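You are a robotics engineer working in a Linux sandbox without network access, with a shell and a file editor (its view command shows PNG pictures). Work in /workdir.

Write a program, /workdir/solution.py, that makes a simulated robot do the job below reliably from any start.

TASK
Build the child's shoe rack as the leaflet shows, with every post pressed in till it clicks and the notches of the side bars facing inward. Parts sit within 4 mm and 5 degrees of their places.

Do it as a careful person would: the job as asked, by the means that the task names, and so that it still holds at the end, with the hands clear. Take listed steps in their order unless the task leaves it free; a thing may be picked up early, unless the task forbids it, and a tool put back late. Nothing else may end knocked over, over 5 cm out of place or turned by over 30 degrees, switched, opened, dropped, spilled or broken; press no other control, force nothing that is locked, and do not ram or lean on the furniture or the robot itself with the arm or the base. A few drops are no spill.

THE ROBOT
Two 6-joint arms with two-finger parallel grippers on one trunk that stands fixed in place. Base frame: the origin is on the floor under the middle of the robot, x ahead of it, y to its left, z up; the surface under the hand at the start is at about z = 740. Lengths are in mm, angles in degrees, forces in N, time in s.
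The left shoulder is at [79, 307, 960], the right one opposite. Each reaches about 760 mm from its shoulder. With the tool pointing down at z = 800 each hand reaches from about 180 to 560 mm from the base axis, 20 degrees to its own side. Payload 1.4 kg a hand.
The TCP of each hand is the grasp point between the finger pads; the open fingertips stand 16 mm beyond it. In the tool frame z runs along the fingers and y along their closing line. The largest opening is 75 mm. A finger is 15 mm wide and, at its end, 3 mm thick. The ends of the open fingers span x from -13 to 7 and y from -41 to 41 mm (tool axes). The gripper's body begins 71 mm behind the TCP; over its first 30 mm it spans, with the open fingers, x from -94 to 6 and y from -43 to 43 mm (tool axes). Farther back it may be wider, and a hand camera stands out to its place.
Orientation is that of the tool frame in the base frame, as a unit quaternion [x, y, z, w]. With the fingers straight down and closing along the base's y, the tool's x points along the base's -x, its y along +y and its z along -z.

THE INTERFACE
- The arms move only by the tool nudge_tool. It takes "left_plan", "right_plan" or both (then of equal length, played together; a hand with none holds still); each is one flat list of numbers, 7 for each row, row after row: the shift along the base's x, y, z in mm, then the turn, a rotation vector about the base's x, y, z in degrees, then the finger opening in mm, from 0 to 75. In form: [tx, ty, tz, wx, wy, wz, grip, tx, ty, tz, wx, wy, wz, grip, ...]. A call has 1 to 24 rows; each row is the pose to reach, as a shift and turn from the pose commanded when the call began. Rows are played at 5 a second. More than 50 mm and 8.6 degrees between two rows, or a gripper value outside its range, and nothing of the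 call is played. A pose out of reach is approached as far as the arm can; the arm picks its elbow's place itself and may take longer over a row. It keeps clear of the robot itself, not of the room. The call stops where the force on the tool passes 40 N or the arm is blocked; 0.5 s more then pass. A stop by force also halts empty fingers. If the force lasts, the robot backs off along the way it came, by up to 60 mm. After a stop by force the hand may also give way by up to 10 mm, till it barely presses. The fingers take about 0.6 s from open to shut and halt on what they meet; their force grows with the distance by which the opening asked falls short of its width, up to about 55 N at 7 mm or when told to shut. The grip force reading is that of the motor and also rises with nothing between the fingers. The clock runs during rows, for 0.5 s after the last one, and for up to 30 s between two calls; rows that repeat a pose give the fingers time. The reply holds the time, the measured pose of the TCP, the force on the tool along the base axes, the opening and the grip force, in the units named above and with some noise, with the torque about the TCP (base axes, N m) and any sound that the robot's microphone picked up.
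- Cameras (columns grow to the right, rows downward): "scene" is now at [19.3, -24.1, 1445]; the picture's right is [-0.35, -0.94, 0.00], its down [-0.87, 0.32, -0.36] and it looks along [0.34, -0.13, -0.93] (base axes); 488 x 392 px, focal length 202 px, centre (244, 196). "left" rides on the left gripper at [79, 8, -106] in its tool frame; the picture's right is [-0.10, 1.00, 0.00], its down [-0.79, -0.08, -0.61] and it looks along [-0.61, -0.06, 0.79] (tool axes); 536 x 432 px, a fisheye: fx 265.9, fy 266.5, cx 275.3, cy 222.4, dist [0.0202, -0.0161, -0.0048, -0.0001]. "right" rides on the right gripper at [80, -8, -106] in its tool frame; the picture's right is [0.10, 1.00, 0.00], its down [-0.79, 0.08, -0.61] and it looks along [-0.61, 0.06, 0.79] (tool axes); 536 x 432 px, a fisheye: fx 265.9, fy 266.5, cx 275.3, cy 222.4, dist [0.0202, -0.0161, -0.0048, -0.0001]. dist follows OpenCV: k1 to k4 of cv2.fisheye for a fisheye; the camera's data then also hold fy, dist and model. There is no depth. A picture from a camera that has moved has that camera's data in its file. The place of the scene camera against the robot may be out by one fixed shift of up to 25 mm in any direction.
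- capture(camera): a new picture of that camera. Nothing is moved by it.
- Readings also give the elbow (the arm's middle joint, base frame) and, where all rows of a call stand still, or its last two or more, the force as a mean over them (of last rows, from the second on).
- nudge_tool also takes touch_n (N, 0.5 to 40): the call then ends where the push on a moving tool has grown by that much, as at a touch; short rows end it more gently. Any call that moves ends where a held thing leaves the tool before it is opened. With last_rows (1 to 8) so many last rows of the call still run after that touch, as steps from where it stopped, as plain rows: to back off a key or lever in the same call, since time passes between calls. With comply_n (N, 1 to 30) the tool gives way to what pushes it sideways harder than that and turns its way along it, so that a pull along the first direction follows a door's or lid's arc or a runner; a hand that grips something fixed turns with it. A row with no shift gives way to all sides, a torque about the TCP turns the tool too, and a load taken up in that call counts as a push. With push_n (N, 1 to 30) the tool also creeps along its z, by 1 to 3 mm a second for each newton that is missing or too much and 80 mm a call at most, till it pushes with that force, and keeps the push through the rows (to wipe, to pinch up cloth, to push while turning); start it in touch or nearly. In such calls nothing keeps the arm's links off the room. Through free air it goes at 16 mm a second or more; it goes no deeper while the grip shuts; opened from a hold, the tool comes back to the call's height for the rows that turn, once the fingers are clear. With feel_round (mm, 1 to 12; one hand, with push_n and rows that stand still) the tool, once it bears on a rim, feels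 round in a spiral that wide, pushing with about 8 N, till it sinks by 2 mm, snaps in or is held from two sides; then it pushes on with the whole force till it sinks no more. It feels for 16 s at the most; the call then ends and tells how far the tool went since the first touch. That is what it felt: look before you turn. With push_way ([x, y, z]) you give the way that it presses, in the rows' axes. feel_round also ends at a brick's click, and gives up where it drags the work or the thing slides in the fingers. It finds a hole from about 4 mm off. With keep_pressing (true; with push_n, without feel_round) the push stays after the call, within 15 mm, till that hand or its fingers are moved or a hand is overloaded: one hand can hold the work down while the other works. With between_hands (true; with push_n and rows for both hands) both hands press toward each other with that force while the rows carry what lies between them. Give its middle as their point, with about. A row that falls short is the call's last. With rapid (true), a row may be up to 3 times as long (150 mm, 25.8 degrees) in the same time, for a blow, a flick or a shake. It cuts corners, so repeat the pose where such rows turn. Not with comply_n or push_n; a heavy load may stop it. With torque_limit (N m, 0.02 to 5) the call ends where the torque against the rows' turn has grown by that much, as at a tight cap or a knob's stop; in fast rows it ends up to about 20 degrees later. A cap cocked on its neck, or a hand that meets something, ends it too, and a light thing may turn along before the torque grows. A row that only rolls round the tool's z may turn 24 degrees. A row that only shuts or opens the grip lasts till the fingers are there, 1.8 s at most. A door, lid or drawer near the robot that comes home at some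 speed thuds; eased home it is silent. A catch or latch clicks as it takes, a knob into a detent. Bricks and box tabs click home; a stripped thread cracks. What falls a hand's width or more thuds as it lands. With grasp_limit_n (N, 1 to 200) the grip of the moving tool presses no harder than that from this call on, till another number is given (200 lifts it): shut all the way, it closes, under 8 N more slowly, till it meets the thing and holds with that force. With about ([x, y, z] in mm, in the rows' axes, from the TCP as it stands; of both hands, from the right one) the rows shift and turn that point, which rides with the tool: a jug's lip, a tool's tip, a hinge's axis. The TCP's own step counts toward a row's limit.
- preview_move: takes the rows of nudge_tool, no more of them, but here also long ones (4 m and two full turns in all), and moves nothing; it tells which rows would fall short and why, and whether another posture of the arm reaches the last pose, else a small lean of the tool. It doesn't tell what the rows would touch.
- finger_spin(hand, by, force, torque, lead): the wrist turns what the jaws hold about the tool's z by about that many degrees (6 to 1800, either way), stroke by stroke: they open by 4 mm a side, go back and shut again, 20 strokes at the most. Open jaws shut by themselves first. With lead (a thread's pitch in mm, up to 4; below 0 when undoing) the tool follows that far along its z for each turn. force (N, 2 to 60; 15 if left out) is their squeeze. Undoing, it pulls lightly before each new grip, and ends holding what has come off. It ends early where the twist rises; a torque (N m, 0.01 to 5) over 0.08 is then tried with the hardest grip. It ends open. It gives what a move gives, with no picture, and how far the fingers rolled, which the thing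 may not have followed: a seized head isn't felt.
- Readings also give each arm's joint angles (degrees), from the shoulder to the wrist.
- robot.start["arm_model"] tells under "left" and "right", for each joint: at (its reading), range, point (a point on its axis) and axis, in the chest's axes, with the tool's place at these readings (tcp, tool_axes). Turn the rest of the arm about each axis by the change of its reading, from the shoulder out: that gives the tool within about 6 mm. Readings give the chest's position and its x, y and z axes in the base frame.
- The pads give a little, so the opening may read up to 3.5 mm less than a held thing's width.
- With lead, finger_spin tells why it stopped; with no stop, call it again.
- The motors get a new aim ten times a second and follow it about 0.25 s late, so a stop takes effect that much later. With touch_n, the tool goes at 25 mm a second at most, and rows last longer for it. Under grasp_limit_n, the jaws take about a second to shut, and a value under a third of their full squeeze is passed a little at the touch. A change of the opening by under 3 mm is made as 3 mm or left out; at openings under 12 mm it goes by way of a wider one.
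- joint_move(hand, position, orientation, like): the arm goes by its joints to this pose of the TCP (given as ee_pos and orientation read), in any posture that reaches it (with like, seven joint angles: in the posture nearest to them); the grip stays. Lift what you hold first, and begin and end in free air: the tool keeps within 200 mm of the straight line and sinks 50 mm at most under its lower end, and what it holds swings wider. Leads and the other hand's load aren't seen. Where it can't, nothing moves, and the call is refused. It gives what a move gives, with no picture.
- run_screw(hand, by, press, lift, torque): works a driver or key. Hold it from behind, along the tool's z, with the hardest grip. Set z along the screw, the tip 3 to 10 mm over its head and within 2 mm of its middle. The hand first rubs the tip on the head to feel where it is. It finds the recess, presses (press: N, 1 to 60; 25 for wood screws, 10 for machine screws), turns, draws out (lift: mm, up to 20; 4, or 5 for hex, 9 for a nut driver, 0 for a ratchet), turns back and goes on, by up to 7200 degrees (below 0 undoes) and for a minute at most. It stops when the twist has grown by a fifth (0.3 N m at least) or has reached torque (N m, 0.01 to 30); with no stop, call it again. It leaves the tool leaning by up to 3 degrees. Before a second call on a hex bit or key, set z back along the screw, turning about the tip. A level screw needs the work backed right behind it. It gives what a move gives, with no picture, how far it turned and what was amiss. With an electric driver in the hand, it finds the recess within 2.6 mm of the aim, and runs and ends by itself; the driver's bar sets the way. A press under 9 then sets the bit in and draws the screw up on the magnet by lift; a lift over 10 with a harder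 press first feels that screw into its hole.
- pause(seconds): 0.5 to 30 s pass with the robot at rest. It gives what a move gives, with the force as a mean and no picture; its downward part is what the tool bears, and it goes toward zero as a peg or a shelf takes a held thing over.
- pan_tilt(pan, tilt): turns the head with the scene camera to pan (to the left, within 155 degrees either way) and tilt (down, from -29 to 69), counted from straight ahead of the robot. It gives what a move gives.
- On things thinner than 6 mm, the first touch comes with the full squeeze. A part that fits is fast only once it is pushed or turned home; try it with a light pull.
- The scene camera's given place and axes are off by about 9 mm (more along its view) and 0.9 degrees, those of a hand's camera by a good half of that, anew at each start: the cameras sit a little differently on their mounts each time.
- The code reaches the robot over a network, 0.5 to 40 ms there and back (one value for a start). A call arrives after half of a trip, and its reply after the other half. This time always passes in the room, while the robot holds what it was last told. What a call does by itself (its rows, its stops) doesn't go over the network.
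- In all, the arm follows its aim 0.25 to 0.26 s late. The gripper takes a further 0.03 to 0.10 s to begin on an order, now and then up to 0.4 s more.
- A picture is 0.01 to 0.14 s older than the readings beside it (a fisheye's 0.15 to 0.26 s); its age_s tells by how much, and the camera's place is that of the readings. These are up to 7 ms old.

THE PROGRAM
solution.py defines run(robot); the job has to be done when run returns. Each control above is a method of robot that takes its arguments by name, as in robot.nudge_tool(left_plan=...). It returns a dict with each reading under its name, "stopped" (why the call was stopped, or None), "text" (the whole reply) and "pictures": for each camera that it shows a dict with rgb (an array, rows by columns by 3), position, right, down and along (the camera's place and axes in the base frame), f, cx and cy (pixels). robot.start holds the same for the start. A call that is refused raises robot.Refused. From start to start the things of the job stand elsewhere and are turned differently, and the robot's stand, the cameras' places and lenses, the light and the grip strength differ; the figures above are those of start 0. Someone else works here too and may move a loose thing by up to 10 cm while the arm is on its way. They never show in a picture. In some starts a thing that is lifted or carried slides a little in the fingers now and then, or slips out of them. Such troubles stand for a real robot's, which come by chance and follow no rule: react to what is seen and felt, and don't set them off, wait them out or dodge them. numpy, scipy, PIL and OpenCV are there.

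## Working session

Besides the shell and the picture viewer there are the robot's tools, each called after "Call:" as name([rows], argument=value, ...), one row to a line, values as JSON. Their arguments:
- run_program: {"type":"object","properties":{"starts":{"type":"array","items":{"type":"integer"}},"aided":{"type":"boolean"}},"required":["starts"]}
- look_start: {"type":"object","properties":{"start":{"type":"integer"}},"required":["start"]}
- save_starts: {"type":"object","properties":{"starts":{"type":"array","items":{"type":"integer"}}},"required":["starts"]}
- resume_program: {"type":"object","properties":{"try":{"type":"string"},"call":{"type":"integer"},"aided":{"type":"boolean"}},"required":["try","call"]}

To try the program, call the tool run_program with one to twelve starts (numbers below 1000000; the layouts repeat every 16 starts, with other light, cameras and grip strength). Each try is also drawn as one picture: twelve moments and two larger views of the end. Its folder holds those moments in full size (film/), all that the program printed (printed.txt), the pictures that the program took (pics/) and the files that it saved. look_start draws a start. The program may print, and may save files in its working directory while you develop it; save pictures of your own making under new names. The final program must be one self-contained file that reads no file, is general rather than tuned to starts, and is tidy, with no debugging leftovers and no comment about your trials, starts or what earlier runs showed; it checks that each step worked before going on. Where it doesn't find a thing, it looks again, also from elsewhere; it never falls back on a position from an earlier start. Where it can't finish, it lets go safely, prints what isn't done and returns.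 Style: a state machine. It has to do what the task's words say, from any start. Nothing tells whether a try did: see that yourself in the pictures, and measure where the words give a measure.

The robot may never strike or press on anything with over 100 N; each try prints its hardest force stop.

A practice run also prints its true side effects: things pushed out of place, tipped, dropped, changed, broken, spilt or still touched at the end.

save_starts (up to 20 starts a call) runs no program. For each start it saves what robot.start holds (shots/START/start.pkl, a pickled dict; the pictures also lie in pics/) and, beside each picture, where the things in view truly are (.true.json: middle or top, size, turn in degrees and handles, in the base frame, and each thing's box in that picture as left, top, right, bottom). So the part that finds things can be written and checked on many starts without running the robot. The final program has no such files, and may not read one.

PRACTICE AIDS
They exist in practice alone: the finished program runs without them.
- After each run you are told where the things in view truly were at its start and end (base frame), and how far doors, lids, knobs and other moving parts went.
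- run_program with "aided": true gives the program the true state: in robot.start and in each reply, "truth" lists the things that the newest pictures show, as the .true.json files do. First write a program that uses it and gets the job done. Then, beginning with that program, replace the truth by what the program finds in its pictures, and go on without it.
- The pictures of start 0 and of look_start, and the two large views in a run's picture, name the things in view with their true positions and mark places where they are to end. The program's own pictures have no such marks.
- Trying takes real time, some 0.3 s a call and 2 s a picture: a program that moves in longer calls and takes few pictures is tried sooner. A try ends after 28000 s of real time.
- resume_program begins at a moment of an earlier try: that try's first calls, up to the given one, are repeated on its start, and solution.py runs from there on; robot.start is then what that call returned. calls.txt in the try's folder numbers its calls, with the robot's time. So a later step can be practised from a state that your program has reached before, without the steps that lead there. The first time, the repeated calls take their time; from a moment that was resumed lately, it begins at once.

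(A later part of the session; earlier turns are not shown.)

View /workdir/v/a.png

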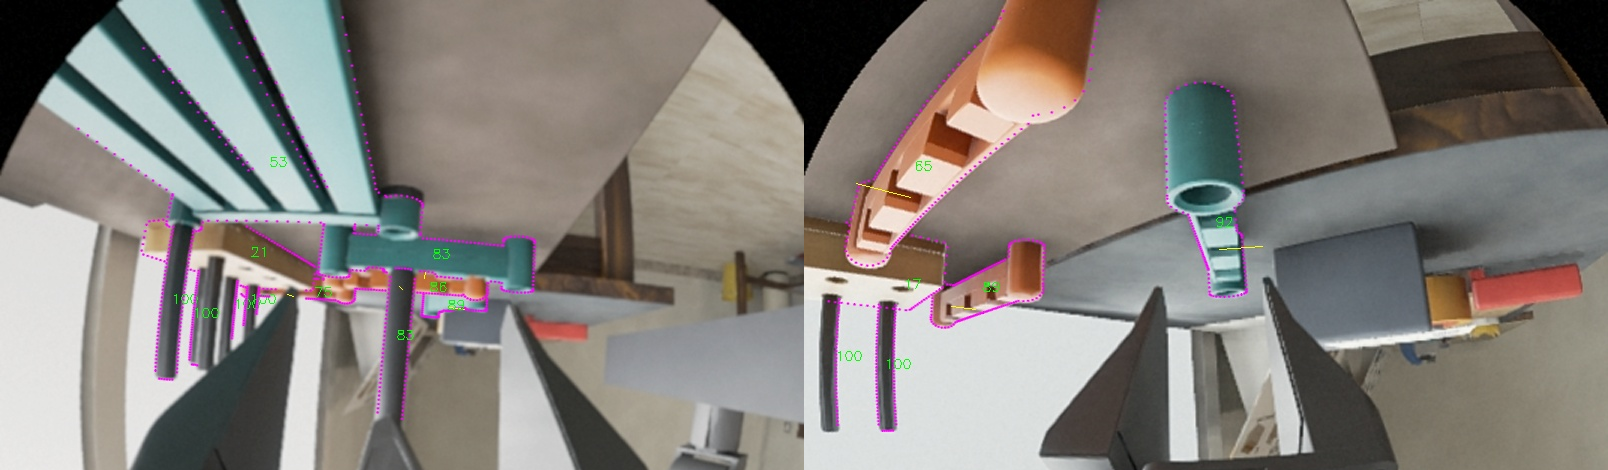

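View /workdir/v/lay.png

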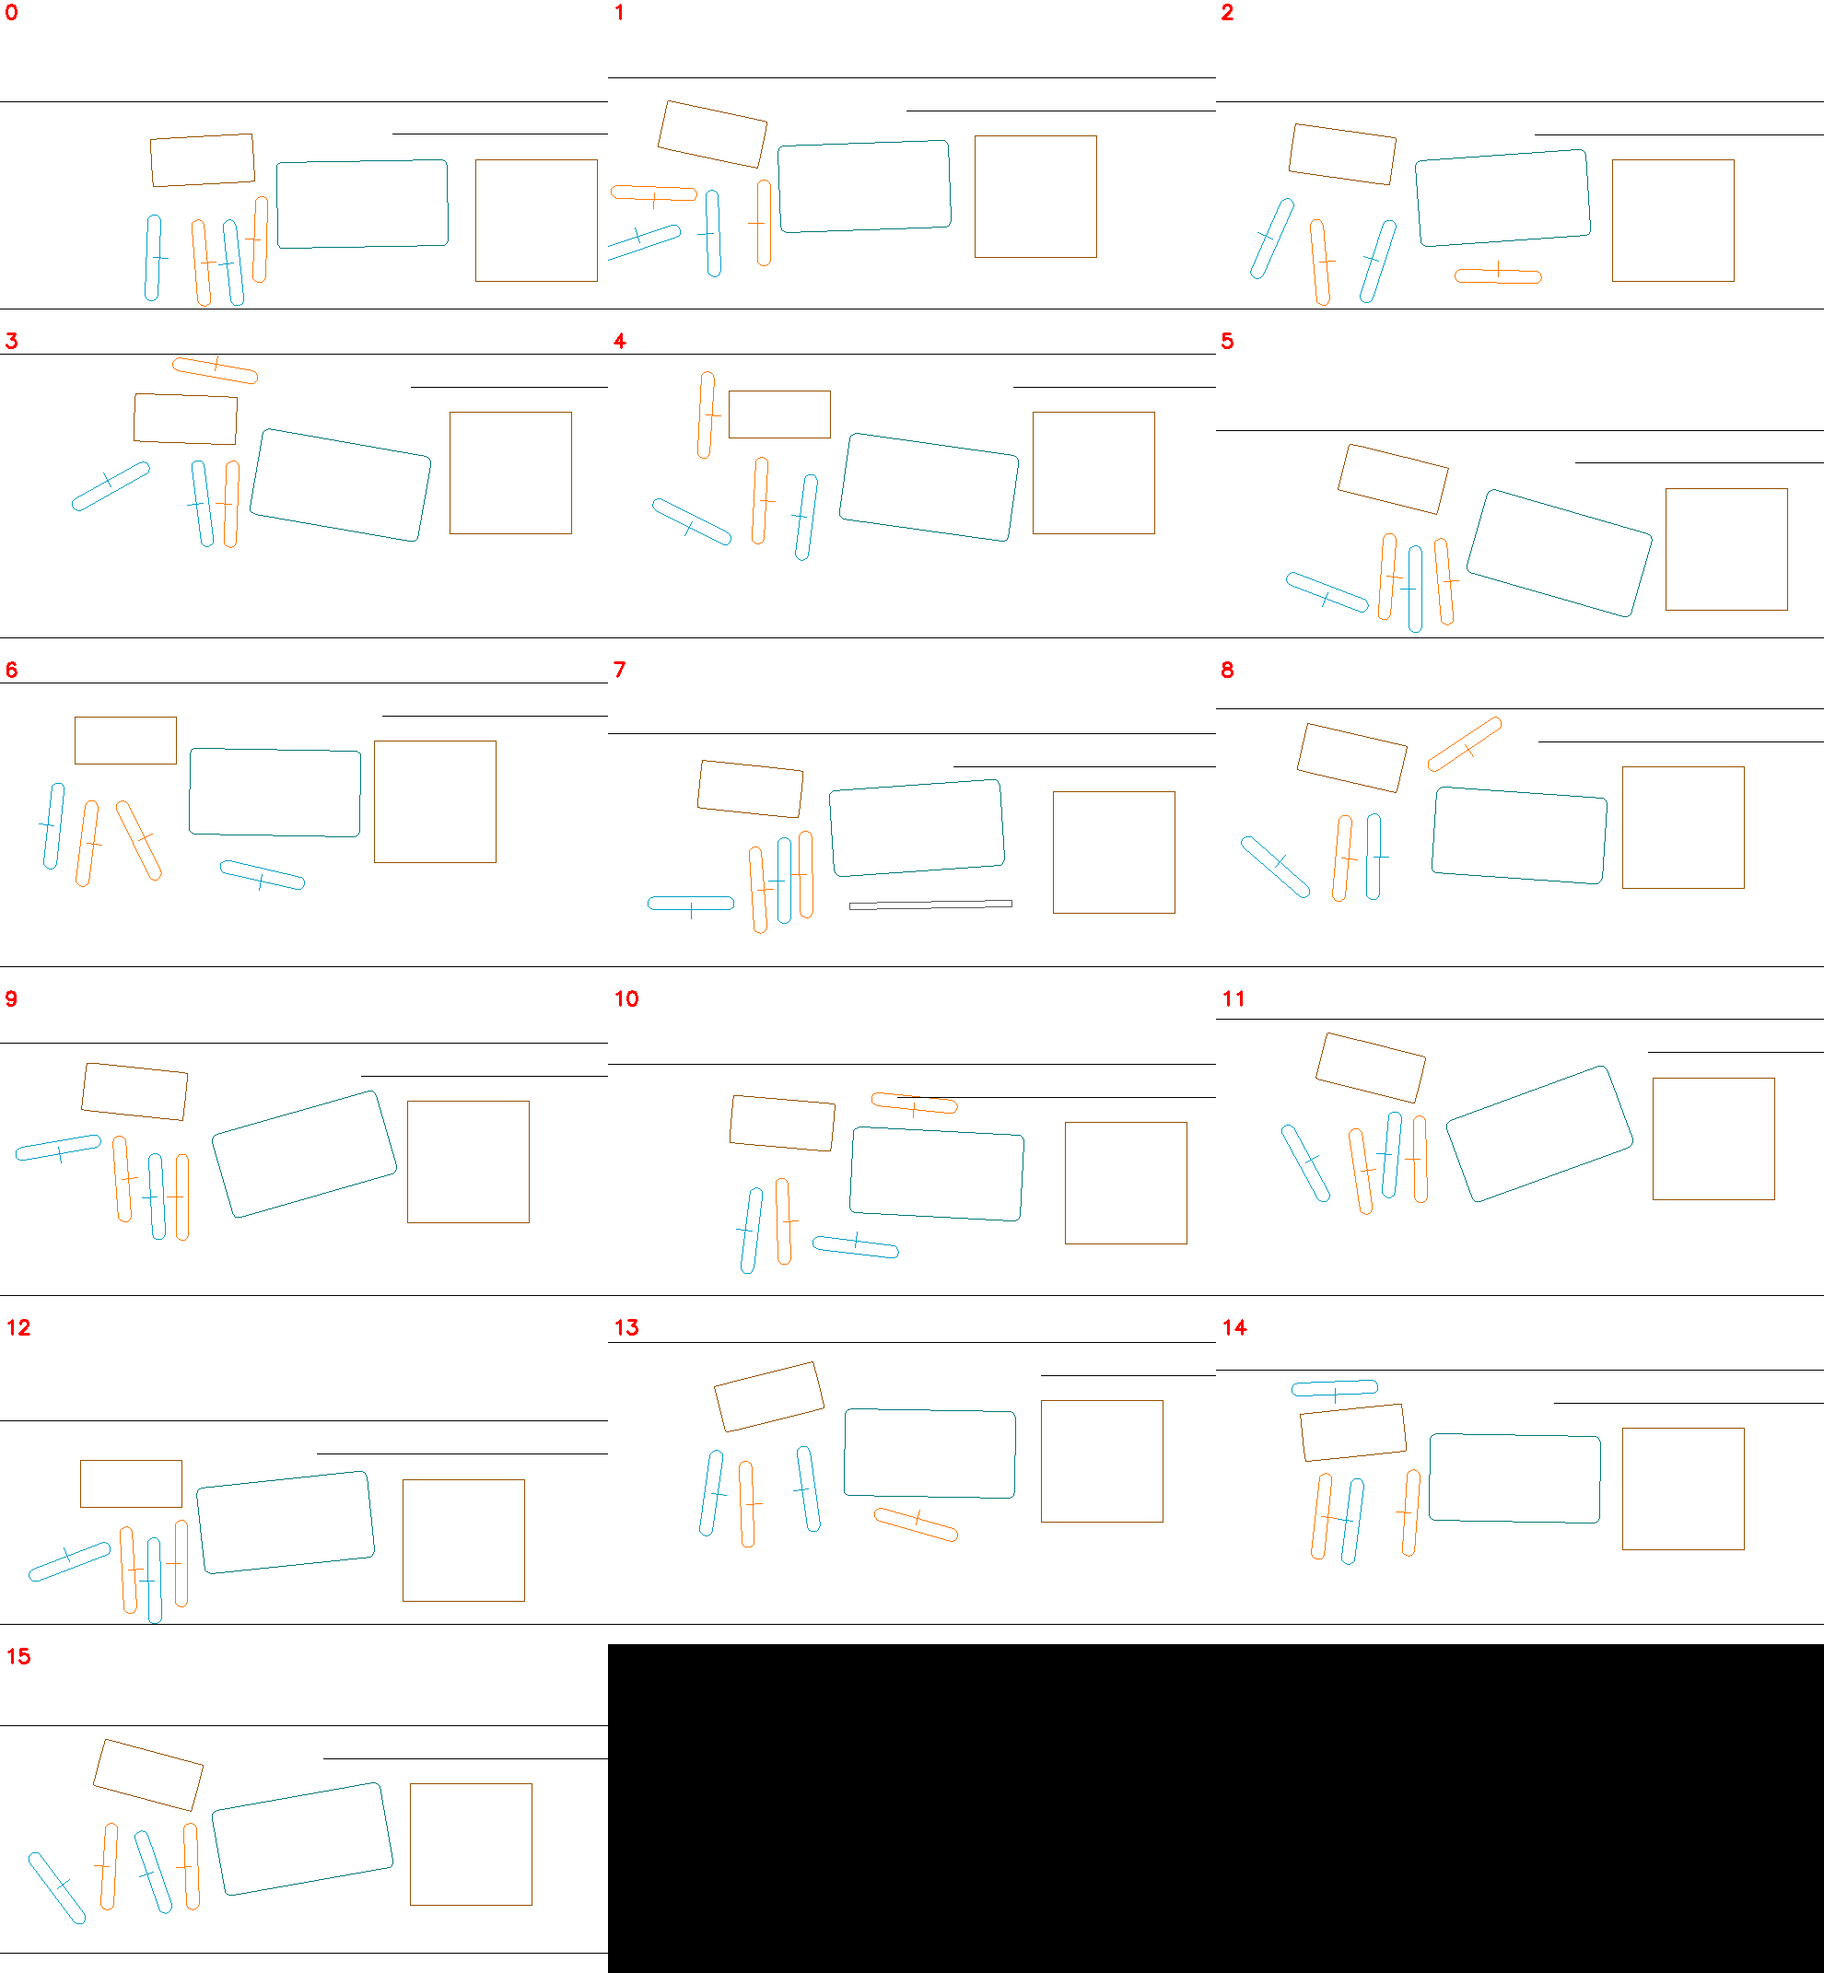

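```bash
cd /workdir/dev; cat t32.py t35.py t37.py ed.py; cat f0.txt f1.txt | uniq -c | sed -e 's/Not done: \([^,]*\),.*/Not done: \1/' | cut -c1-330
```

```text
from fake import *
def setup(n):
    rb=Fake(n); job=rb.job=Job(rb); b=job.belief; L=LAY[n]
    b.put(b.shelf,L['shelf'],spread(1,.1))
    for t,k in zip(b.things[1:3],('block','holder')):
        b.put(t,L[k],spread(1,.1)); kind,slots,d=STORES[t.kind]
        for p,x in zip(b.of(kind),slots[::-1]): b.put(p,t.pose@x,d,t)
    for kind,k in((MIDDLE_BAR,'middle'),(TOP_BAR,'top')):
        for i,(p,x) in enumerate(zip(b.of(kind),L[k])): b.put(p,x,spread(1,.1))
    r=job.room; r.window,r.leaflet,r.leaflet_end=L['wall']; r.take_stock()
    return job
if __name__=='__main__':
  n=int(sys.argv[1]); job=setup(n); b=job.belief
  for part in b.of(*BARS):
    print(part.kind.name,part.pose[:3,3],heading(part.pose[:3,1]))
    for h in HANDS:
      for along in (0,30,50):
        row=[]
        for tilt in (-30,-15,0,15,30):
            g=min(bar_grasps([(along,tilt,0,4,0)]),key=lambda g:(part.pose@g.pose)[0,0]); T=part.pose@g.pose
            q=b.kin[h].inverse(np.array([shifted(T,d*UP) for d in (0,22,65)])); m=b.kin[h].margin(q).min()
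            row.append('m%3d g%3d'%(m,job.room.clearance(h,q,38,ignore=[part],alone=True).min()) if m>-89 else '   --    ')
        print('  ',h,along,' | '.join(row))
from fake import *
Job.PATIENCE=0
for n in map(int,sys.argv[1:]):
    job=run(n); b=job.belief; pl=job.planner; seat=job.seat; G=GRASPS[seat.kind]
    for part in b.of(seat.kind):
        if part.built or part.pose is None: continue
        print('part',part.pose[:3,3],heading(part.pose[:3,0]),'posts left',[t.pose[:2,3].round().tolist() for t in b.of(POST) if not t.built],'spots',len(pl.spots(part,70)))
        for h in HANDS:
            c,T=pl.options(h,part,G,[part.pose],'pick'); v,_=pl.seatings(part,G,seat)
            print(h,'pick',[(i,round(float(x),1)) for i,x in enumerate(c[0]) if x<99]); print('   seat',[(i,round(float(x),1)) for i,x in enumerate(v[h]) if x<99])
from fake import *
_route=Room.route; k=[0]
def route(s,h,goal,op):
    t=time.time(); r=_route(s,h,goal,op)
    if r is None:
        b=s.belief; q=np.array([b.angles(h),goal]); load=b.held(h); T=b.kin[h].forward(q)
        B=s.body(h,q,op,load); d=s.distance(B[:,:-UPPER_ARM])
        print('  noroute %.1fs'%(time.time()-t),h,load and load.kind.name,op,'ends',s.clearance(h,q,op,load),d.argmin(1),d.min(1),T[:,:3,3].ravel(),(q/DEG).round().ravel(),'other',b.tool(OTHER[h])[:3,3])
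        k[0]+=1; dump_obj((s,h,goal,op),f'/tmp/route{sys.argv[1]}_{k[0]}.pkl')
    return r
Room.route=route; Job.PATIENCE=2
for n in map(int,sys.argv[2:]): run(n)
def sub(path,*pairs):
    path='/workdir/'+path; s=open(path).read()
    for a,b in zip(pairs[::2],pairs[1::2]):
        if isinstance(a,tuple):
            i=s.index(a[0]); j=s.index(a[1],i); s=s[:i]+b+s[j:]
        else:
            assert s.count(a)==1,(s.count(a),a); s=s.replace(a,b)
    open(path,'w').write(s)
      1   noroute 0.7s left rail 9 ends [23.39 26.12] [92  0] [23.39 26.12] [ 326.77 -144.31  820.07  429.23  138.73 1041.32] [  69.   52.   71.   49.  109. -112.   11.    9.   89.   63.   74.  103.] other [ 299.22 -470.08 1019.26]
      1   noroute 0.6s left rail 9 ends [23.39 26.12] [92  0] [23.39 26.12] [ 326.77 -144.31  820.07  429.23  138.73 1041.32] [  69.   52.   71.   49.  109. -112.   11.    9.   89.   63.   74.  103.] other [ 299.22 -470.08 1019.26]
      1 upper far rail, fit: the left arm finds no free way
      1   noroute 0.7s left rail 9 ends [23.39 26.12] [92  0] [23.39 26.12] [ 326.77 -144.31  820.07  429.23  138.73 1041.32] [  69.   52.   71.   49.  109. -112.   11.    9.   89.   63.   74.  103.] other [ 299.22 -470.08 1019.26]
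      1   noroute 0.5s left rail 9 ends [23.39 26.12] [92  0] [23.39 26.12] [ 326.77 -144.31  820.07  429.23  138.73 1041.32] [  69.   52.   71.   49.  109. -112.   11.    9.   89.   63.   74.  103.] other [ 299.22 -470.08 1019.26]
      1 upper far rail, fit: the left arm finds no free way
      1   noroute 0.6s left rail 9 ends [23.39 26.12] [92  0] [23.39 26.12] [ 326.77 -144.31  820.07  429.23  138.73 1041.32] [  69.   52.   71.   49.  109. -112.   11.    9.   89.   63.   74.  103.] other [ 299.22 -470.08 1019.26]
      1   noroute 0.5s left rail 9 ends [23.39 26.12] [92  0] [23.39 26.12] [ 326.77 -144.31  820.07  429.23  138.73 1041.32] [  69.   52.   71.   49.  109. -112.   11.    9.   89.   63.   74.  103.] other [ 299.22 -470.08 1019.26]
      1 upper far rail, fit: the left arm finds no free way
      2   noroute 0.6s left rail 9 ends [23.39 45.  ] [92  0] [23.39 45.  ] [ 326.77 -144.31  820.07  320.14  520.74  967.54] [  69.   52.   71.   49.  109. -112.  -50.   11.   96.   68.   56.  -81.] other [ 299.22 -470.08 1019.26]
      1 the left hand is not parked: the left arm finds no free way
      1 Not done: upper far rail
      1 L1 40s calls 281 pics 93 rows 2636 worst (4, 'pick', 'upper far rail', 'left') Ppl0 fl0 Ppl1 fl1 Ppl0 fl0 Ppl1 fl0 Mpl1 fl0 Mpl6 sl Mpl2 fl0 Rpr3 fr1 Rpr3 fr1 Rpr2 fr0 Ppl0 fl0 Ppl2 fl2 Ppl0 fl0 Ppl1 fl0 Tpl3 fl1 Tpl12 sl Tpl2 fl0 Rpl8 fl2 fl2 fl2
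      1   noroute 0.5s left None 75.0 ends [32.92 20.79] [ 0 26] [45.   20.79] [217.65 176.81 957.03 464.13 271.87 901.01] [ 73. -37. 145.  52. 146.  66.   5.  15. 109.  27.  96.  11.] other [326.91  25.76 932.87]
      2   noroute 0.2s right None 75.0 ends [45.   25.05] [ 0 67] [45.   25.05] [ 299.66 -468.96 1020.1   208.35 -145.33 1000.42] [-35.   6.  89.  76.  90.  -0.  78. -34. 135.  57. 145.  63.] other [ 305.08 -122.06 1008.63]
      1 upper near right post, fit: the right arm finds no free way
      2   noroute 0.2s right None 75.0 ends [45.   25.71] [ 0 67] [45.   25.71] [ 299.66 -468.96 1020.1   162.53 -128.01  926.18] [-35.   6.  89.  76.  90.  -0.  74. -24. 136.  56. 121.  68.] other [ 305.65 -122.06 1009.32]
      1 upper near right post, fit: the right arm finds no free way
      1   noroute 0.2s right None 75.0 ends [45. 45.] [0 0] [45. 45.] [ 299.66 -468.96 1020.1   218.99 -211.13  971.45] [-35.   6.  89.  76.  90.  -0.  72. -29. 139.  74. 151.  94.] other [ 305.04 -121.54 1009.55]
      1   noroute 0.1s right None 75.0 ends [45. 45.] [0 0] [45. 45.] [ 299.66 -468.96 1020.1   218.99 -211.13  971.45] [-35.   6.  89.  76.  90.  -0.  72. -29. 139.  74. 151.  94.] other [ 305.04 -121.54 1009.55]
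      1 upper near right post, fit: the right arm finds no free way
      1 Not done: upper near right post
      1 L2 30s calls 215 pics 76 rows 2097 worst (3, 'pick', 'right middle bar', 'left') Ppl0 fl0 Ppl1 fl1 Ppl0 fl0 Ppl1 fl1 Mpl3 fl0 Mpl11 sl Mpl3 fl1 Rpr2 fr1 Rpr2 fr1 Rpr1 fr1 Ppl0 fl0 Ppl3 fl2 Ppl0 fl0 Ppl1 fl1 fl1 fl1
      1   noroute 0.6s right None 75.0 ends [45.  12.3] [ 0 72] [45.  12.3] [ 459.86   56.61 1071.24  310.89  208.64  824.47] [  33.   23.   73.   29.   55.  -23.   73.   71.   35.   68.  109. -109.] other [ 299.8   469.04 1019.92]
      1 right top bar, pick: the right arm finds no free way
      2   noroute 0.2s left None 75.0 ends [34.83 45.  ] [62  0] [34.83 45.  ] [ 287.48   84.15  991.54  300.    470.   1020.  ] [ 66.  -2. 114.  57. 149.  78. -35.   6.  88.  76.  90.  -0.] other [ 425.49  -58.87 1055.35]
      1 upper near rail, pick: the left arm finds no free way
      1   noroute 0.2s left None 75.0 ends [34.83 45.  ] [62  0] [34.83 45.  ] [ 287.48   84.15  991.54  300.    470.   1020.  ] [ 66.  -2. 114.  57. 149.  78. -35.   6.  88.  76.  90.  -0.] other [ 425.49  -58.87 1055.35]
      1 The rack is built.
      1 L7 54s calls 351 pics 123 rows 3252 worst (-1, 'pick', 'upper near rail', 'right') Ppl0 fl0 Ppl6 fl5 Ppl0 fl0 Ppl1 fl1 Mpl6 fl0 Mpl14 sl Mpl8 sl Mpl6 sl Mpr2 fr0 Rpr3 fr1 Rpr2 fr1 Rpr1 fr1 Ppl1 fl0 Ppl7 hl fr1 Ppl0 fl0 Ppl3 fl2 Tpl6 sl Tpl1 fl0 Tpr11 Tpl14 sl Tpr4 fr1 Rpr7 fr4 Rpr6 fr3 Rpr10 Rpr10 fr4
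      1   noroute 0.3s right None 75.0 ends [40.22 16.6 ] [66 68] [40.22 16.6 ] [ 461.99   35.84 1046.04  296.66  245.1   817.25] [ 27.  43.  42.  67.  35. -57.  67.  67.  41.  43.  96.  10.] other [ 301.11  469.24 1020.69]
      1 right top bar, pick: the right arm finds no free way
      2   noroute 0.4s right None 75.0 ends [40.22 16.6 ] [66 68] [40.22 16.6 ] [ 461.99   35.84 1046.04  296.66  245.1   817.25] [ 27.  43.  42.  67.  35. -57.  67.  67.  41.  43.  96.  10.] other [ 301.11  469.24 1020.69]
      1 right top bar, pick: the right arm finds no free way
      1   noroute 0.2s right None 75.0 ends [40.22 16.6 ] [66 68] [40.22 16.6 ] [ 461.99   35.84 1046.04  296.66  245.1   817.25] [ 27.  43.  42.  67.  35. -57.  67.  67.  41.  43.  96.  10.] other [ 301.11  469.24 1020.69]
      1   noroute 0.3s right None 75.0 ends [40.22 16.6 ] [66 68] [40.22 16.6 ] [ 461.99   35.84 1046.04  296.66  245.1   817.25] [ 27.  43.  42.  67.  35. -57.  67.  67.  41.  43.  96.  10.] other [ 301.11  469.24 1020.69]
      1 right top bar, pick: the right arm finds no free way
      1 Not done: right top bar
      1 L9 42s calls 294 pics 95 rows 2780 worst (3, 'set_down', 'right middle bar', 'left') Ppl0 fl0 Ppl7 hl fr1 Ppl0 fl0 Ppl2 fl2 Mpl2 fl1 Mpl12 sl Mpl6 sl Mpr1 fr0 Rpr2 fr2 Rpr2 fr1 Rpr2 fr1 Ppl1 fl0 Ppl8 hl fr1 Ppl0 fl0 Ppl5 fl4 Tpl2 fl0 Tpl15 sl Tpl9 sl Tpl6 sl Tpr3 Tpr3 Tpr4
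      1   noroute 0.1s right None 75.0 ends [45.   27.83] [ 0 67] [45.   33.27] [ 300.37 -470.4  1019.77  180.53 -186.63  931.89] [-35.   6.  88.  76.  90.  -0.  80. -33. 145.  66. 140.  88.] other [ 308.36 -195.07  887.42]
      1   noroute 0.2s right None 75.0 ends [45.   27.83] [ 0 67] [45.   33.27] [ 300.37 -470.4  1019.77  180.53 -186.63  931.89] [-35.   6.  88.  76.  90.  -0.  80. -33. 145.  66. 140.  88.] other [ 308.36 -195.07  887.42]
      1 lower near right post, fit: the right arm finds no free way
      3 right top bar, choose: no hand can bring a top bar there
      1 Not done: right top bar
      1 L10 42s calls 270 pics 90 rows 2577 worst (1, 'pick', 'right middle bar', 'right') Ppl0 fl0 Ppr2 fr0 Ppl0 fl0 Ppl1 fl1 fl1 Mpr2 fr1 Mpl8 sl Mpl6 sl Mpr6 fr0 Rpr1 fr1 Rpr1 fr1 Rpr1 fr1 Ppl1 fl0 Ppl7 hl fr0 Ppl0 fl0 Ppl3 fl2 Tpl6 sl Tpl1 fl0
      1   noroute 0.1s right None 75.0 ends [45.   39.65] [0 0] [45. 45.] [ 299.16 -469.69 1020.43  212.61 -221.84  953.15] [-35.   6.  88.  76.  90.  -0.  65. -27. 138.  75. 143.  98.] other [ 331.71 -159.13 1011.96]
      1   noroute 0.2s right None 75.0 ends [45.   39.65] [0 0] [45. 45.] [ 299.16 -469.69 1020.43  212.61 -221.84  953.15] [-35.   6.  88.  76.  90.  -0.  65. -27. 138.  75. 143.  98.] other [ 331.71 -159.13 1011.96]
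      1 upper near right post, fit: the right arm finds no free way
      2   noroute 0.2s right None 75.0 ends [45.   42.83] [ 0 67] [45.   42.83] [ 299.16 -469.69 1020.43  233.93 -173.13  962.4 ] [-35.   6.  88.  76.  90.  -0.  72. -34. 145.  48. 151.  66.] other [ 330.93 -159.05 1011.14]
      1 upper near right post, fit: the right arm finds no free way
      1   noroute 0.2s left None 46 ends [45.   35.44] [ 0 26] [45.   35.44] [ 270.78  155.19 1073.97  316.85  237.65  819.94] [ 24. -22. 106.  64.  65. -34.   3.  18. 124.  36.  75.   6.] other [ 423.39   63.14 1017.53]
      1   noroute 0.3s left None 38.0 ends [12.51 45.  ] [50  0] [12.51 45.  ] [ 255.5    37.29  818.32  300.    470.   1020.  ] [ 55.  30. 104.  46.  90. -15. -35.   6.  88.  76.  90.  -0.] other [ 299.96 -470.68 1020.85]
      1 The rack is built.
      1 L15 59s calls 359 pics 125 rows 3424 worst (-3, 'set_down', 'right top bar', 'left') Ppl0 fl0 Ppl3 fl2 Ppl0 fl0 Ppl1 fl1 Mpl1 fl0 Mpl11 sl Mpl6 sl Mpr1 fr0 Rpr2 fr1 Rpr1 fr1 Rpr1 fr1 Ppl0 fl0 Ppl7 fl3 Ppl0 fl0 Ppl2 fl1 fl1 fl1 Tpl7 sl Tpl2 fl0 Tpl16 sl Tpl7 sl Tpl6 sl Tpr1 fr0 Rpr5 fr4 Rpr5 fr2 Rpr5 fr1
```

```bash
cd /workdir/dev; cat > e1.py <<'E'
from ed import sub
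sub('src/a_geometry.py','import collections\n','import collections\nimport contextlib\n',
 'from scipy.spatial.transform','from scipy.sparse.csgraph import dijkstra\nfrom scipy.spatial.transform',
 '''decides what to try next."""
''','''decides what to try next."""


class NoWay(Trouble):
    """An arm can't get to a pose; nothing has been touched."""
''')
sub('src/e_room.py',
'''        self.low = self.high = None
        self.random = np.random.default_rng(1)
''','''        self.low = self.high = None
        self.filled, self.gone = (), ()
        self.random = np.random.default_rng(1)

    @contextlib.contextmanager
    def foreseen(self, filled, gone):
        """For a while, some seats count as filled and the loose things of some kinds as gone."""
        self.filled, self.gone = filled, gone
        try:
            yield
        finally:
            self.filled, self.gone = (), ()

    def obstacles(self, ignore):
        things = [t for t in self.belief.known() if not (t in ignore or t.hand or t.kind in self.gone and not t.built)]
        return [(t.kind, t.pose) for t in things] + [(s.kind, self.belief.shelf.pose @ s.pose) for s in self.filled]
''',
('        for thing in self.belief.known():\n            if thing not in ignore','        return np.minimum(gaps - radii'),
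'''        for kind, T in self.obstacles(ignore):
            corners = apply(T, kind.shape.corners)
            near = low[np.all((highs > corners.min(0)) & (lows < corners.max(0)), 1)]
            if len(near):
                gaps[near] = np.minimum(gaps[near], kind.solid.distance(apply(inv(T), centres[near])))
''')
s=open('/workdir/src/e_room.py').read(); s=s[:s.index('    def route(')]+'''    def stops(self, kin, ends, count):
        """Postures that a way between two ends may pass: above and about the ends, and high up between them."""
        random, T = self.random, kin.forward(ends)
        back = unit((kin.points[0] - T[:, :3, 3]) * [1, 1, 0])
        rise, pull = random.uniform([10, -0.2], [240, 0.7], (count, 2, 2)).T
        raised = kin.inverse(shifted(np.array([T] * count), rise.T[..., None] * (UP + pull.T[..., None] * back)))
        turned_about = raised + random.normal(0, 1, raised.shape) * random.uniform(0, 25 * DEG, (count, 2, 1))
        hubs = ends[0] + random.uniform(-0.2, 1.2, (2 * count, 6)) * (ends[1] - ends[0]) + random.normal(0, 12 * DEG, (2 * count, 6))
        hubs[:count, 1:3] = random.uniform([-15, 55], [30, 110], (count, 2)) * DEG
        stops = np.vstack([raised.reshape(-1, 6), turned_about.reshape(-1, 6), hubs])
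        return stops[kin.margin(stops) > 4]

    def route(self, hand, goal, opening):
        """Postures that lead from where the arm is to the goal, clear of everything; None if there are none.

        The shortest way over a net of stops is tested leg by leg, and each leg that is not free is struck out.
        """
        kin, load = self.belief.kin[hand], self.belief.held(hand)
        ends = np.array([self.belief.angles(hand), goal])
        tight = self.clearance(hand, ends, opening, load)

        def apart(a, b):
            return norm((a[:, None] - b) * [1.5, 1.5, 1, 0.7, 0.7, 0.6]) / DEG + 1e-3

        def free(q, allowance):
            needed = np.minimum((tight + 0.7 * apart(q, ends)).min(1) - 3, self.ENOUGH - allowance)
            return self.clearance(hand, q, opening, load) > needed

        for count, longest, allowance in ((12, 500, 0), (50, 110, 0), (150, 80, self.ENOUGH / 2)):
            stops = self.stops(kin, ends, count)
            stops = np.vstack([ends, stops[free(stops, allowance)]])
            lengths = apart(stops, stops)
            costs, tested = np.where(lengths < longest, lengths + 15, 0), set()
            while len(tested) < 100 + 6 * count:
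                before, way = dijkstra(costs, indices=1, return_predecessors=True)[1], [0]
                while way[-1] > 1 or len(way) == 1:
                    way.append(before[way[-1]])
                if way[-1] != 1:
                    break
                for i, j in set(zip(way, way[1:])) - tested:
                    tested |= {(i, j), (j, i)}
                    if not free(np.linspace(stops[i], stops[j], int(lengths[i, j] / 1.8) + 2), allowance).all():
                        costs[i, j] = costs[j, i] = 0
                        break
                else:
                    return list(stops[way[1:-1]])
        return None
'''
open('/workdir/src/e_room.py','w').write(s)
E
python e1.py; cat > t39.py <<'E'
from common import *
for f in sorted(glob.glob('/tmp/route*.pkl')):
    room,h,goal,op=load_obj(f); room.filled=room.gone=(); t=time.time(); r=room.route(h,goal,op); k=room.belief.kin[h]
    q=np.array([room.belief.angles(h),*(r or []),goal])
    print(f,'%.1fs'%(time.time()-t),None if r is None else len(r),(np.abs(np.diff(q,axis=0)).max(1).sum()/DEG).round(),(np.abs(q[0]-q[-1]).max()/DEG).round(),k.forward(q)[:,:3,3].round().astype(int).tolist())
E
OMP_NUM_THREADS=1 python t39.py
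```

```text
/tmp/routea_1.pkl 2.3s 2 231.0 215.0 [[327, -144, 820], [313, -209, 1018], [370, 32, 1315], [429, 139, 1041]]
/tmp/routea_10.pkl 0.6s 2 186.0 114.0 [[300, -469, 1020], [356, -310, 1205], [151, -145, 1378], [208, -145, 1000]]
/tmp/routea_11.pkl 1.3s 2 136.0 114.0 [[300, -469, 1020], [241, -388, 1172], [160, -176, 1093], [208, -145, 1000]]
/tmp/routea_12.pkl 1.8s 3 163.0 109.0 [[300, -469, 1020], [262, -389, 1062], [230, -224, 1084], [154, -142, 994], [163, -128, 926]]
/tmp/routea_13.pkl 1.5s 3 129.0 109.0 [[300, -469, 1020], [302, -379, 1189], [206, -333, 1098], [156, -139, 964], [163, -128, 926]]
/tmp/routea_14.pkl 0.4s 3 164.0 107.0 [[300, -469, 1020], [391, -314, 1290], [188, -210, 1245], [172, -182, 1047], [219, -211, 971]]
/tmp/routea_15.pkl 0.4s 2 173.0 107.0 [[300, -469, 1020], [273, -442, 1132], [99, -161, 1258], [219, -211, 971]]
/tmp/routea_16.pkl 1.5s 2 96.0 86.0 [[460, 57, 1071], [535, 53, 1207], [383, 304, 1093], [311, 209, 824]]
/tmp/routea_17.pkl 0.4s 1 128.0 102.0 [[287, 84, 992], [215, 132, 1130], [300, 470, 1020]]
/tmp/routea_18.pkl 0.3s 2 127.0 102.0 [[287, 84, 992], [279, 92, 1013], [336, 185, 1226], [300, 470, 1020]]
/tmp/routea_19.pkl 0.2s 1 132.0 102.0 [[287, 84, 992], [170, 175, 957], [300, 470, 1020]]
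/tmp/routea_2.pkl 0.6s 1 215.0 215.0 [[327, -144, 820], [147, -146, 1207], [429, 139, 1041]]
/tmp/routea_3.pkl 6.9s 3 224.0 215.0 [[327, -144, 820], [337, -196, 1056], [438, -94, 1109], [296, 7, 1123], [429, 139, 1041]]
/tmp/routea_4.pkl 0.9s 2 250.0 215.0 [[327, -144, 820], [295, -125, 1157], [418, 144, 1073], [429, 139, 1041]]
/tmp/routea_5.pkl 4.2s 2 215.0 215.0 [[327, -144, 820], [253, -166, 1159], [386, -69, 1135], [429, 139, 1041]]
/tmp/routea_6.pkl 3.2s 3 231.0 215.0 [[327, -144, 820], [311, -161, 1041], [417, -19, 1290], [422, 142, 1062], [429, 139, 1041]]
/tmp/routea_7.pkl 2.9s 2 155.0 119.0 [[327, -144, 820], [301, -142, 1184], [375, 220, 1218], [320, 521, 968]]
/tmp/routea_8.pkl 8.8s 4 158.0 119.0 [[327, -144, 820], [348, -195, 987], [376, -82, 1120], [485, 276, 1129], [447, 531, 1027], [320, 521, 968]]
/tmp/routea_9.pkl 0.2s 1 125.0 68.0 [[218, 177, 957], [267, 262, 1050], [464, 272, 901]]
/tmp/routeb_1.pkl 2.9s 1 89.0 68.0 [[462, 36, 1046], [280, 206, 1063], [297, 245, 817]]
/tmp/routeb_10.pkl 0.7s 2 185.0 107.0 [[299, -470, 1020], [331, -426, 1167], [179, -171, 1404], [234, -173, 962]]
/tmp/routeb_11.pkl 1.3s 2 128.0 107.0 [[299, -470, 1020], [237, -405, 1141], [229, -177, 973], [234, -173, 962]]
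/tmp/routeb_12.pkl 0.1s 1 74.0 40.0 [[271, 155, 1074], [248, 254, 976], [317, 238, 820]]
/tmp/routeb_13.pkl 0.6s 2 119.0 91.0 [[256, 37, 818], [237, 46, 930], [399, 91, 1092], [300, 470, 1020]]
/tmp/routeb_2.pkl 0.5s 2 130.0 68.0 [[462, 36, 1046], [352, 170, 1094], [294, 239, 887], [297, 245, 817]]
/tmp/routeb_3.pkl 0.8s 1 85.0 68.0 [[462, 36, 1046], [208, 181, 1081], [297, 245, 817]]
/tmp/routeb_4.pkl 8.2s None 68.0 68.0 [[462, 36, 1046], [297, 245, 817]]
/tmp/routeb_5.pkl 0.5s 2 137.0 68.0 [[462, 36, 1046], [196, 139, 1127], [283, 254, 888], [297, 245, 817]]
/tmp/routeb_6.pkl 0.4s 2 149.0 116.0 [[300, -470, 1020], [219, -263, 1171], [178, -189, 981], [181, -187, 932]]
/tmp/routeb_7.pkl 1.2s 2 181.0 116.0 [[300, -470, 1020], [345, -144, 1248], [175, -223, 1284], [181, -187, 932]]
/tmp/routeb_8.pkl 0.2s 2 162.0 101.0 [[299, -470, 1020], [309, -355, 1161], [208, -224, 972], [213, -222, 953]]
/tmp/routeb_9.pkl 0.2s 1 115.0 101.0 [[299, -470, 1020], [158, -390, 1291], [213, -222, 953]]
```

```bash
cd /workdir/dev; cat > e2.py <<'E'
from ed import sub
sub('src/e_room.py','''        return stops[kin.margin(stops) > 4]
''','''        stops = stops[kin.margin(stops) > 4]
        _, y, z = kin.forward(stops)[:, :3, 3].T
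        return stops[(np.abs(y) < 560) & (z < 1330)]
''')
sub('src/g_plan.py',
('def pokes(end):','BAR_GRASPS ='),'',
'(-46, 45, 0, 4, 2.5)]','(-46, 45, 0, 4, 3.5)]',
('    def spots(self','    @staticmethod\n    def apart'),'''    def spots(self, part):
        """Poses on the table with free room round them."""
        low, high = self.room.low + 20, self.room.high - 20
        steps = np.arange(2500)[:, None] * [0.81917, 0.67104, 0.5497] + self.whim
        places = np.r_[low, 0] + steps % 1 * np.r_[high - low, 360]
        places = np.array([at(x, y, TABLE) @ turn("z", angle) @ part.kind.rests[0] for x, y, angle in places])
        balls = moved_balls(places, part.kind.balls)
        inside = np.all((balls[..., :2] > low) & (balls[..., :2] < high), (1, 2))
        return places[inside][self.room.distance(balls[inside] + [0, 0, 14, 0], [part]).min(1) > 13][:300]

''',
('    def relays(self','    def seatings'),'''    def relays(self, part, grasps, value, wanted):
        """Lowers the value of each grasp where another hand or the table helps; returns the first moves of these ways.

        Of the awkward grasps, only the wanted ones are followed up on the table.
        """
        kind, moves = part.kind, {}
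        price = np.array([g.cost for g in grasps])
        stations, apart = self.stations(kind), self.apart(kind, grasps)
        air = {hand: self.options(hand, part, grasps, stations, "meet") for hand in HANDS}
        spots = self.spots(part) if kind in BARS else []
        used = {hand: np.flatnonzero(wanted[hand] | (price < 1)) for hand in HANDS}
        table = {hand: self.options(hand, part, [grasps[g] for g in used[hand]], spots, "pick") for hand in HANDS if len(spots)}
        for _, hand in itertools.product(range(2), HANDS):
            other = OTHER[hand]
            total = air[hand][0][:, :, None] + apart + (air[other][0] + price + value[other])[:, None] + self.RELAY["hand_over"]
            for g in np.flatnonzero(total.min((0, 2)) < value[hand]):
                s, k = np.unravel_index(total[:, g].argmin(), total[:, g].shape)
                T, value[hand][g] = air[hand][1][s, g], total[s, g, k]
                place = T @ inv(grasps[g].pose)
                partner = Move(0, "meet", other, part, place, air[other][1][s, k], grasps[k].opening + 10)
                moves[hand, g] = Move(total[s, g, k], "hand_over", hand, part, place, T, grasps[g].opening + 10, partner)
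            if table:
                later = np.min([(table[h][0] + (price + value[h])[used[h]]).min(1) for h in HANDS], 0)
                total = table[hand][0] + later[:, None] + self.RELAY["set_down"]
                for g, costs, tools in zip(used[hand], total.T, table[hand][1].swapaxes(0, 1)):
                    s = costs.argmin()
                    if costs[s] < value[hand][g]:
                        value[hand][g] = costs[s]
                        moves[hand, g] = Move(costs[s], "set_down", hand, part, spots[s], tools[s], grasps[g].opening)
        return moves

''',
('    def pick(self','    def lookout'),'''    def pick(self, parts, seats, urgent=()):
        """The best way to take up one of the parts, by preference an urgent one, for one of the seats: a move and its seat."""
        grasps, found = GRASPS[parts[0].kind], []
        price = np.array([g.cost for g in grasps])
        picks = {(hand, part): self.options(hand, part, grasps, [part.pose], "pick") for hand in HANDS for part in parts}
        wanted = {hand: np.any([np.isfinite(picks[hand, part][0][0]) for part in parts], 0) for hand in HANDS}
        values = {seat: self.seatings(parts[0], grasps, seat)[0] for seat in seats}
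        for with_help in (False, True):
            for seat, value in values.items():
                if with_help:
                    self.relays(parts[0], grasps, value, wanted)
                for (hand, part), (cost, T) in picks.items():
                    total = cost[0] + price + value[hand] + (8 if urgent and part not in urgent else 0)
                    g = total.argmin()
                    found.append((Move(total[g], "pick", hand, part, part.pose, T[0, g], grasps[g].opening), seat))
            best = min(found, key=lambda pair: pair[0].cost)
            if best[0].cost < 4.5:
                break
        return best

    def carry(self, part, seat):
        """The best next move for a held part."""
        grasps = [self.present_grasp(part)] + GRASPS[part.kind]
        value, moves = self.seatings(part, grasps, seat)
        if value[part.hand][0] > 4.5:
            wanted = {hand: np.arange(len(grasps)) < (hand == part.hand) for hand in HANDS}
            moves.update(self.relays(part, grasps, value, wanted))
        return moves[part.hand, 0]

    @staticmethod
    def present_grasp(part):
        return Grasp(inv(part.pose), 46 if part.kind in BARS else GRASPS[part.kind][0].opening, np.inf, True)

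    def easiest(self, part, purpose):
        """The best way to take hold of a part where it is."""
        grasps, moves = GRASPS[part.kind], []
        for hand in HANDS:
            cost, T = self.options(hand, part, grasps, [part.pose], purpose)
            moves += [Move(cost[0, g] + grasp.cost, purpose, hand, part, part.pose, T[0, g], grasp.opening)
                      for g, grasp in enumerate(grasps)]
        return min(moves, key=lambda move: move.cost)

    def in_the_way(self, bars, posts):
        """Those of the loose posts that keep a hand from one of the bars."""
        found = []
        for bar in bars:
            with self.room.foreseen((), (POST,)):
                move = self.easiest(bar, "pick")
            if self.easiest(bar, "pick").cost > move.cost + 3:
                q = self.belief.kin[move.hand].inverse(np.array([shifted(move.tool, rise * UP) for rise in (0, 25, HOVER)]))
                body = self.room.body(move.hand, q, move.opening).reshape(-1, 4)
                found += [post for post in posts if ball_gaps(moved_balls(post.pose, POST.balls), body) < 10]
        return found

    def stow(self, bar, hand, grasp, seats, future):
        """Where to put a bar, held in the grasp, so that it is easy to bring to one of the seats in the future."""
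        grasps = [g for g in GRASPS[bar.kind] if g.cost < 1]
        with self.room.foreseen(*future):
            spots, later = self.spots(bar), np.inf
            if not len(spots):
                return Move(np.inf, "set_down", hand, bar, None, None, grasp.opening)
            values = [self.seatings(bar, grasps, seat)[0] for seat in seats]
            for h in HANDS:
                value = np.min([v[h] for v in values], 0).clip(max=2 * self.RELAY["set_down"]) + [g.cost for g in grasps]
                later = np.minimum(later, (self.options(h, bar, grasps, spots, "pick")[0] + value).min(1))
        cost, T = self.options(hand, bar, [grasp], spots, "pick")
        total = cost[:, 0] + later + np.where(self.room.distance(moved_balls(spots, bar.kind.balls) + [0, 0, 14, 0], [bar]).min(1) > 13, 0, np.inf)
        s = total.argmin()
        return Move(total[s], "set_down", hand, bar, spots[s], T[s, 0], grasp.opening)

''',
'''        order = np.argsort(-score - 4''','''        score -= np.nan_to_num(np.maximum(q[:, 4] / DEG - 125, 0) / 20) ** 2
        order = np.argsort(-score - 4''',
'avoid) > 15]','avoid) > 35]')
sub('src/h_job.py',
('    """Where a part belongs','def leaflet'),'''    """Where a part belongs on the shelf, and how deep it goes in. A post is fast only once it has clicked."""

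    def __init__(self, name, kind, T, depth):
        self.name, self.kind, self.pose, self.depth = name, kind, T, depth
        self.part, self.clicks, self.presses, self.troubles = None, 0, 0, 0

    def empty(self):
        self.part, self.clicks, self.presses = None, 0, 0

    def done(self):
        return self.part is not None and (self.clicks > 0 or self.kind is not POST)


''',
'POST_MIDDLE), 18, 1)','POST_MIDDLE), 18)','90 + 90 * x), 18, 2)','90 + 90 * x), 18)','turn("y", 90), 15, 0)','turn("y", 90), 15)',
'''        self.seat, self.move, self.firm = self.steps[0][0], None, True
''','''        self.seat, self.move, self.stowed = self.steps[0][0], None, []
''',
'raise Trouble("a pose is out of reach")','raise NoWay("a pose is out of reach")',
'raise Trouble(f"the {hand} arm finds','raise NoWay(f"the {hand} arm finds',
'''        if move.opening:
            arm.grip(move.opening)
        arm.withdraw(-way, HOVER)
''','''        arm.grip(move.opening)
        arm.withdraw(-way, HOVER)
''',
'''        self.reach(hand, T, WIDE)
        return self.look(hand)
''','''        try:
            self.reach(hand, T, WIDE)
        except NoWay:
            return None
        return self.look(hand)
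''',
'''    def come_to(self, move):
        """Comes up to a part, looks whether it still is where it was, and goes on to the move's pose at it."""''',
'''    def take_hold(self, move):
        """Comes up to a part, looks whether it still is where it was, and grips it."""''',
'move.opening or WIDE, way','move.opening, way',
'''        if not move.opening:
            arm.grip(0)
''','',
'''                break

    def take_hold(self, move):
        arm = self.arms[move.hand]
        self.come_to(move)
        arm.grip(0)
        if arm.width < move.part.kind.width - 7:
            self.let_go(move, way_in(move.action, move.tool))
            if move.part.built:
                self.write_off(move.part)
            raise Trouble(f"the fingers missed the {move.part.kind.name}")
''','''                break
        arm.grip(0)
        if arm.width < part.kind.width - 7:
            self.let_go(move, way)
            if part.built:
                self.write_off(part)
            raise Trouble(f"the fingers missed the {part.kind.name}")
''',
('        self.firm = self.arms','    def push_home'),'''        if self.arms[part.hand].width < width - 0.3:
            self.belief.clamp(part)
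        else:
            self.belief.loosen(part, self.belief.tool(part.hand), spread(2.5, 4))
            self.look(part.hand)

''',
('    def push_home','    # The states'),'''    def push_home(self, hand):
        """Presses a post ever harder till it clicks; a bar only needs a light push."""
        arm, seat = self.arms[hand], self.seat
        q, seat.presses = arm.q, seat.presses + 1
        try:
            for force in FORCES if seat.kind is POST else BAR_FORCES:
                if not arm.clicks:
                    arm.press(q, self.belief.tool(hand)[:3, 3], force)
        except Trouble as trouble:
            print(f"{seat.name}: {trouble}")
        seat.clicks += arm.take_clicks()
        arm.relax(q)
        self.unsettle(self.belief.shelf, 0.7)

    def future_of(self, kind):
        """The seats for a kind of bar; and which seats will be filled, and which loose kinds used up, by its turn."""
        step = next(i for i, step in enumerate(self.steps) if step[0].kind is kind)
        filled = [seat for seat in itertools.chain(*self.steps[:step]) if not seat.part]
        return self.steps[step], (filled, (POST, MIDDLE_BAR) if kind is TOP_BAR else ())

    def loose(self, *kinds):
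        return [t for t in self.belief.of(*kinds) if t.pose is not None and not t.built]

    def rescue(self):
        """A move that takes up a bar which the growing rack would put out of reach, if there is such a bar."""
        for bar in self.loose(*BARS):
            seats, future = self.future_of(bar.kind)
            if future[0] and self.stowed.count(bar) < 2:
                with self.room.foreseen(*future):
                    later = self.planner.easiest(bar, "pick").cost
                if later > 7:
                    move = self.planner.easiest(bar, "pick")
                    grasp = Grasp(inv(bar.pose) @ move.tool, move.opening, 0, True)
                    if move.cost < later - 4 and np.isfinite(self.planner.stow(bar, move.hand, grasp, seats, future).cost):
                        self.stowed.append(bar)
                        return move
        return None

''',
'FORCES = (16, 20, 24, 28)\n','FORCES, BAR_FORCES = (16, 20, 24, 28), (10,)\n',
('        parts = [t for t in self.belief.of(self.seat.kind) if t.pose','        if np.isinf(self.move.cost):\n            if any'),
'''        self.move = self.rescue()
        if self.move:
            return "pick"
        parts = self.loose(self.seat.kind)
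        if not parts:
            return "search"
        urgent = self.planner.in_the_way(self.loose(MIDDLE_BAR), parts) if self.seat.kind is POST else ()
        self.move, self.seat = self.planner.pick(parts, seats if self.seat.kind in BARS else seats[:1], urgent)
''',
'''        if not self.firm:
            self.look(move.hand)
''','',
'''        self.move = self.planner.carry(part, self.seat, self.firm)
''','''        if part.kind is self.seat.kind:
            self.move = self.planner.carry(part, self.seat)
        else:
            self.move = self.planner.stow(part, part.hand, self.planner.present_grasp(part), *self.future_of(part.kind))
''',
('    def secure(self):','    def lies_in'),'''    def secure(self):
        """The part is in its seat: it is pressed home, and the hand lets go."""
        belief, move, seat, part = self.belief, self.move, self.seat, self.move.part
        belief.put(part, belief.shelf.pose @ seat.pose, SEATED, belief.shelf)
        seat.part, part.built, part.side = part, True, 9
        if part.kind is not RAIL:
            self.push_home(move.hand)
        self.let_go(move, -UP)
        self.unsettle(belief.shelf, 0.5)
        if part.kind is not POST and not self.lies_in(seat):
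            raise Trouble(f"the {part.kind.name} has not sunk into its place")
        return "choose"

''',
'''    def lies_in(self, seat, hands):
        """Measures where a rail lies; if that is not in its notches, it counts as a loose part again."""''',
'''    def lies_in(self, seat):
        """Measures where a rail or bar lies; if that is not in its seat, it counts as a loose part again."""''',
'for hand in hands:\n            self.look','for hand in HANDS:\n            self.look',
'.max() < 6:','.max() < 5:',
'spread([0.3, 0.8, 1.2], 0.2), belief.shelf)','spread([0.3, 0.8, 1.2], 0.2) if part.kind is RAIL else SEATED, belief.shelf)',
'        seat.part, part.base, part.built = None, None, False\n','        seat.empty()\n        part.base, part.built = None, False\n',
('    def press(self):','    def inspect'),'''    def press(self):
        """Takes hold of a post that has not clicked yet, and presses it again."""
        seat = self.seat
        if seat.presses >= 3:
            print(f"{seat.name}: pressed with the full force, but no click was heard")
            seat.clicks = 1
            return "choose"
        move = self.move = self.planner.easiest(seat.part, "press")
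        if np.isinf(move.cost):
            raise Trouble("no hand can press it")
        self.take_hold(move)
        self.push_home(move.hand)
        self.let_go(move, -UP)
        return "choose"

''',
'self.lies_in(seat, HANDS) for','self.lies_in(seat) for',
'claim = self.claim(move.hand, goal(0), part.kind is POST)','claim = self.claim(move.hand, goal(0), {POST: FORCES[-1], RAIL: 4}.get(part.kind, BAR_FORCES[-1]))',
'def claim(self, hand, T, pressing=False):','def claim(self, hand, T, force=0):',
'-FORCES[-1] * UP) * pressing','-force * UP)',
'move.action == "press"))','FORCES[-1] * (move.action == "press")))')
sub('dev/fake.py',"        elif s.job.move.opening==0: s.w[h]=0\n","","log.append((job.seat.kind.name[0].upper()","log.append((m.part.kind.name[0].upper()")
E
python e2.py; cat > fk.sh <<'E'
#!/bin/bash
# fk.sh flip  (background, both cores)
export OMP_NUM_THREADS=1
python fake.py $1 0 1 2 3 4 5 6 7 > f0.txt 2>&1 & sleep 2; python fake.py $1 8 9 10 11 12 13 14 15 > f1.txt 2>&1; wait; ./fs.sh
E
cat > fs.sh <<'E'
cat /workdir/dev/f0.txt /workdir/dev/f1.txt | uniq -c | sed -e 's/Not done: \([^,]*\),.*/Not done: \1/' -e 's/Ppl[0-4] fl[0-4] //g' -e 's/Ppr[0-4] fr[0-4] //g' -e 's/Rpr[0-4] fr[0-4] //g' | grep -v "is built"
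E
chmod +x fs.sh; OMP_NUM_THREADS=1 timeout 500 python fake.py 0 4 > f0.txt 2>&1 &  sleep 2; OMP_NUM_THREADS=1 timeout 500 python fake.py 0 10 > f1.txt 2>&1; wait; ./fs.sh
```

```text
      1 L4 58s calls 275 pics 119 rows 2606 worst (1, 'pick', 'upper middle rail', 'right') Ppl7 hl fr0 Mpl5 fl1 Mpl6 sl Mpl1 fl0 Ppl7 hl fr0 Tpl1 fl0 Tpl10 hl fr0 Rpr7 fr3 Rpr7 fr3 Rpr6 fr2
     11 right top bar, choose: no hand can bring a top bar there
      1 Not done: right top bar
      1 L10 64s calls 220 pics 87 rows 2100 worst (3, 'pick', 'right middle bar', 'right') Mpr2 fr1 Mpl6 sl Mpr1 fr0 Ppl7 hl fr0 Tpl6 sl Tpl1 fl0
```

```bash
cd /workdir/dev; echo "BAR_FORCES = (12, 20, 27)" > x.py; cd ..; ./mk.sh "" dev/x.py; cd dev; (OMP_NUM_THREADS=1 nice python fake.py 0 0 1 2 3 5 6 7 8 9 11 12 13 14 15 > f0.txt 2>&1 &) ; : > f1.txt
```

```text
(no output)
```

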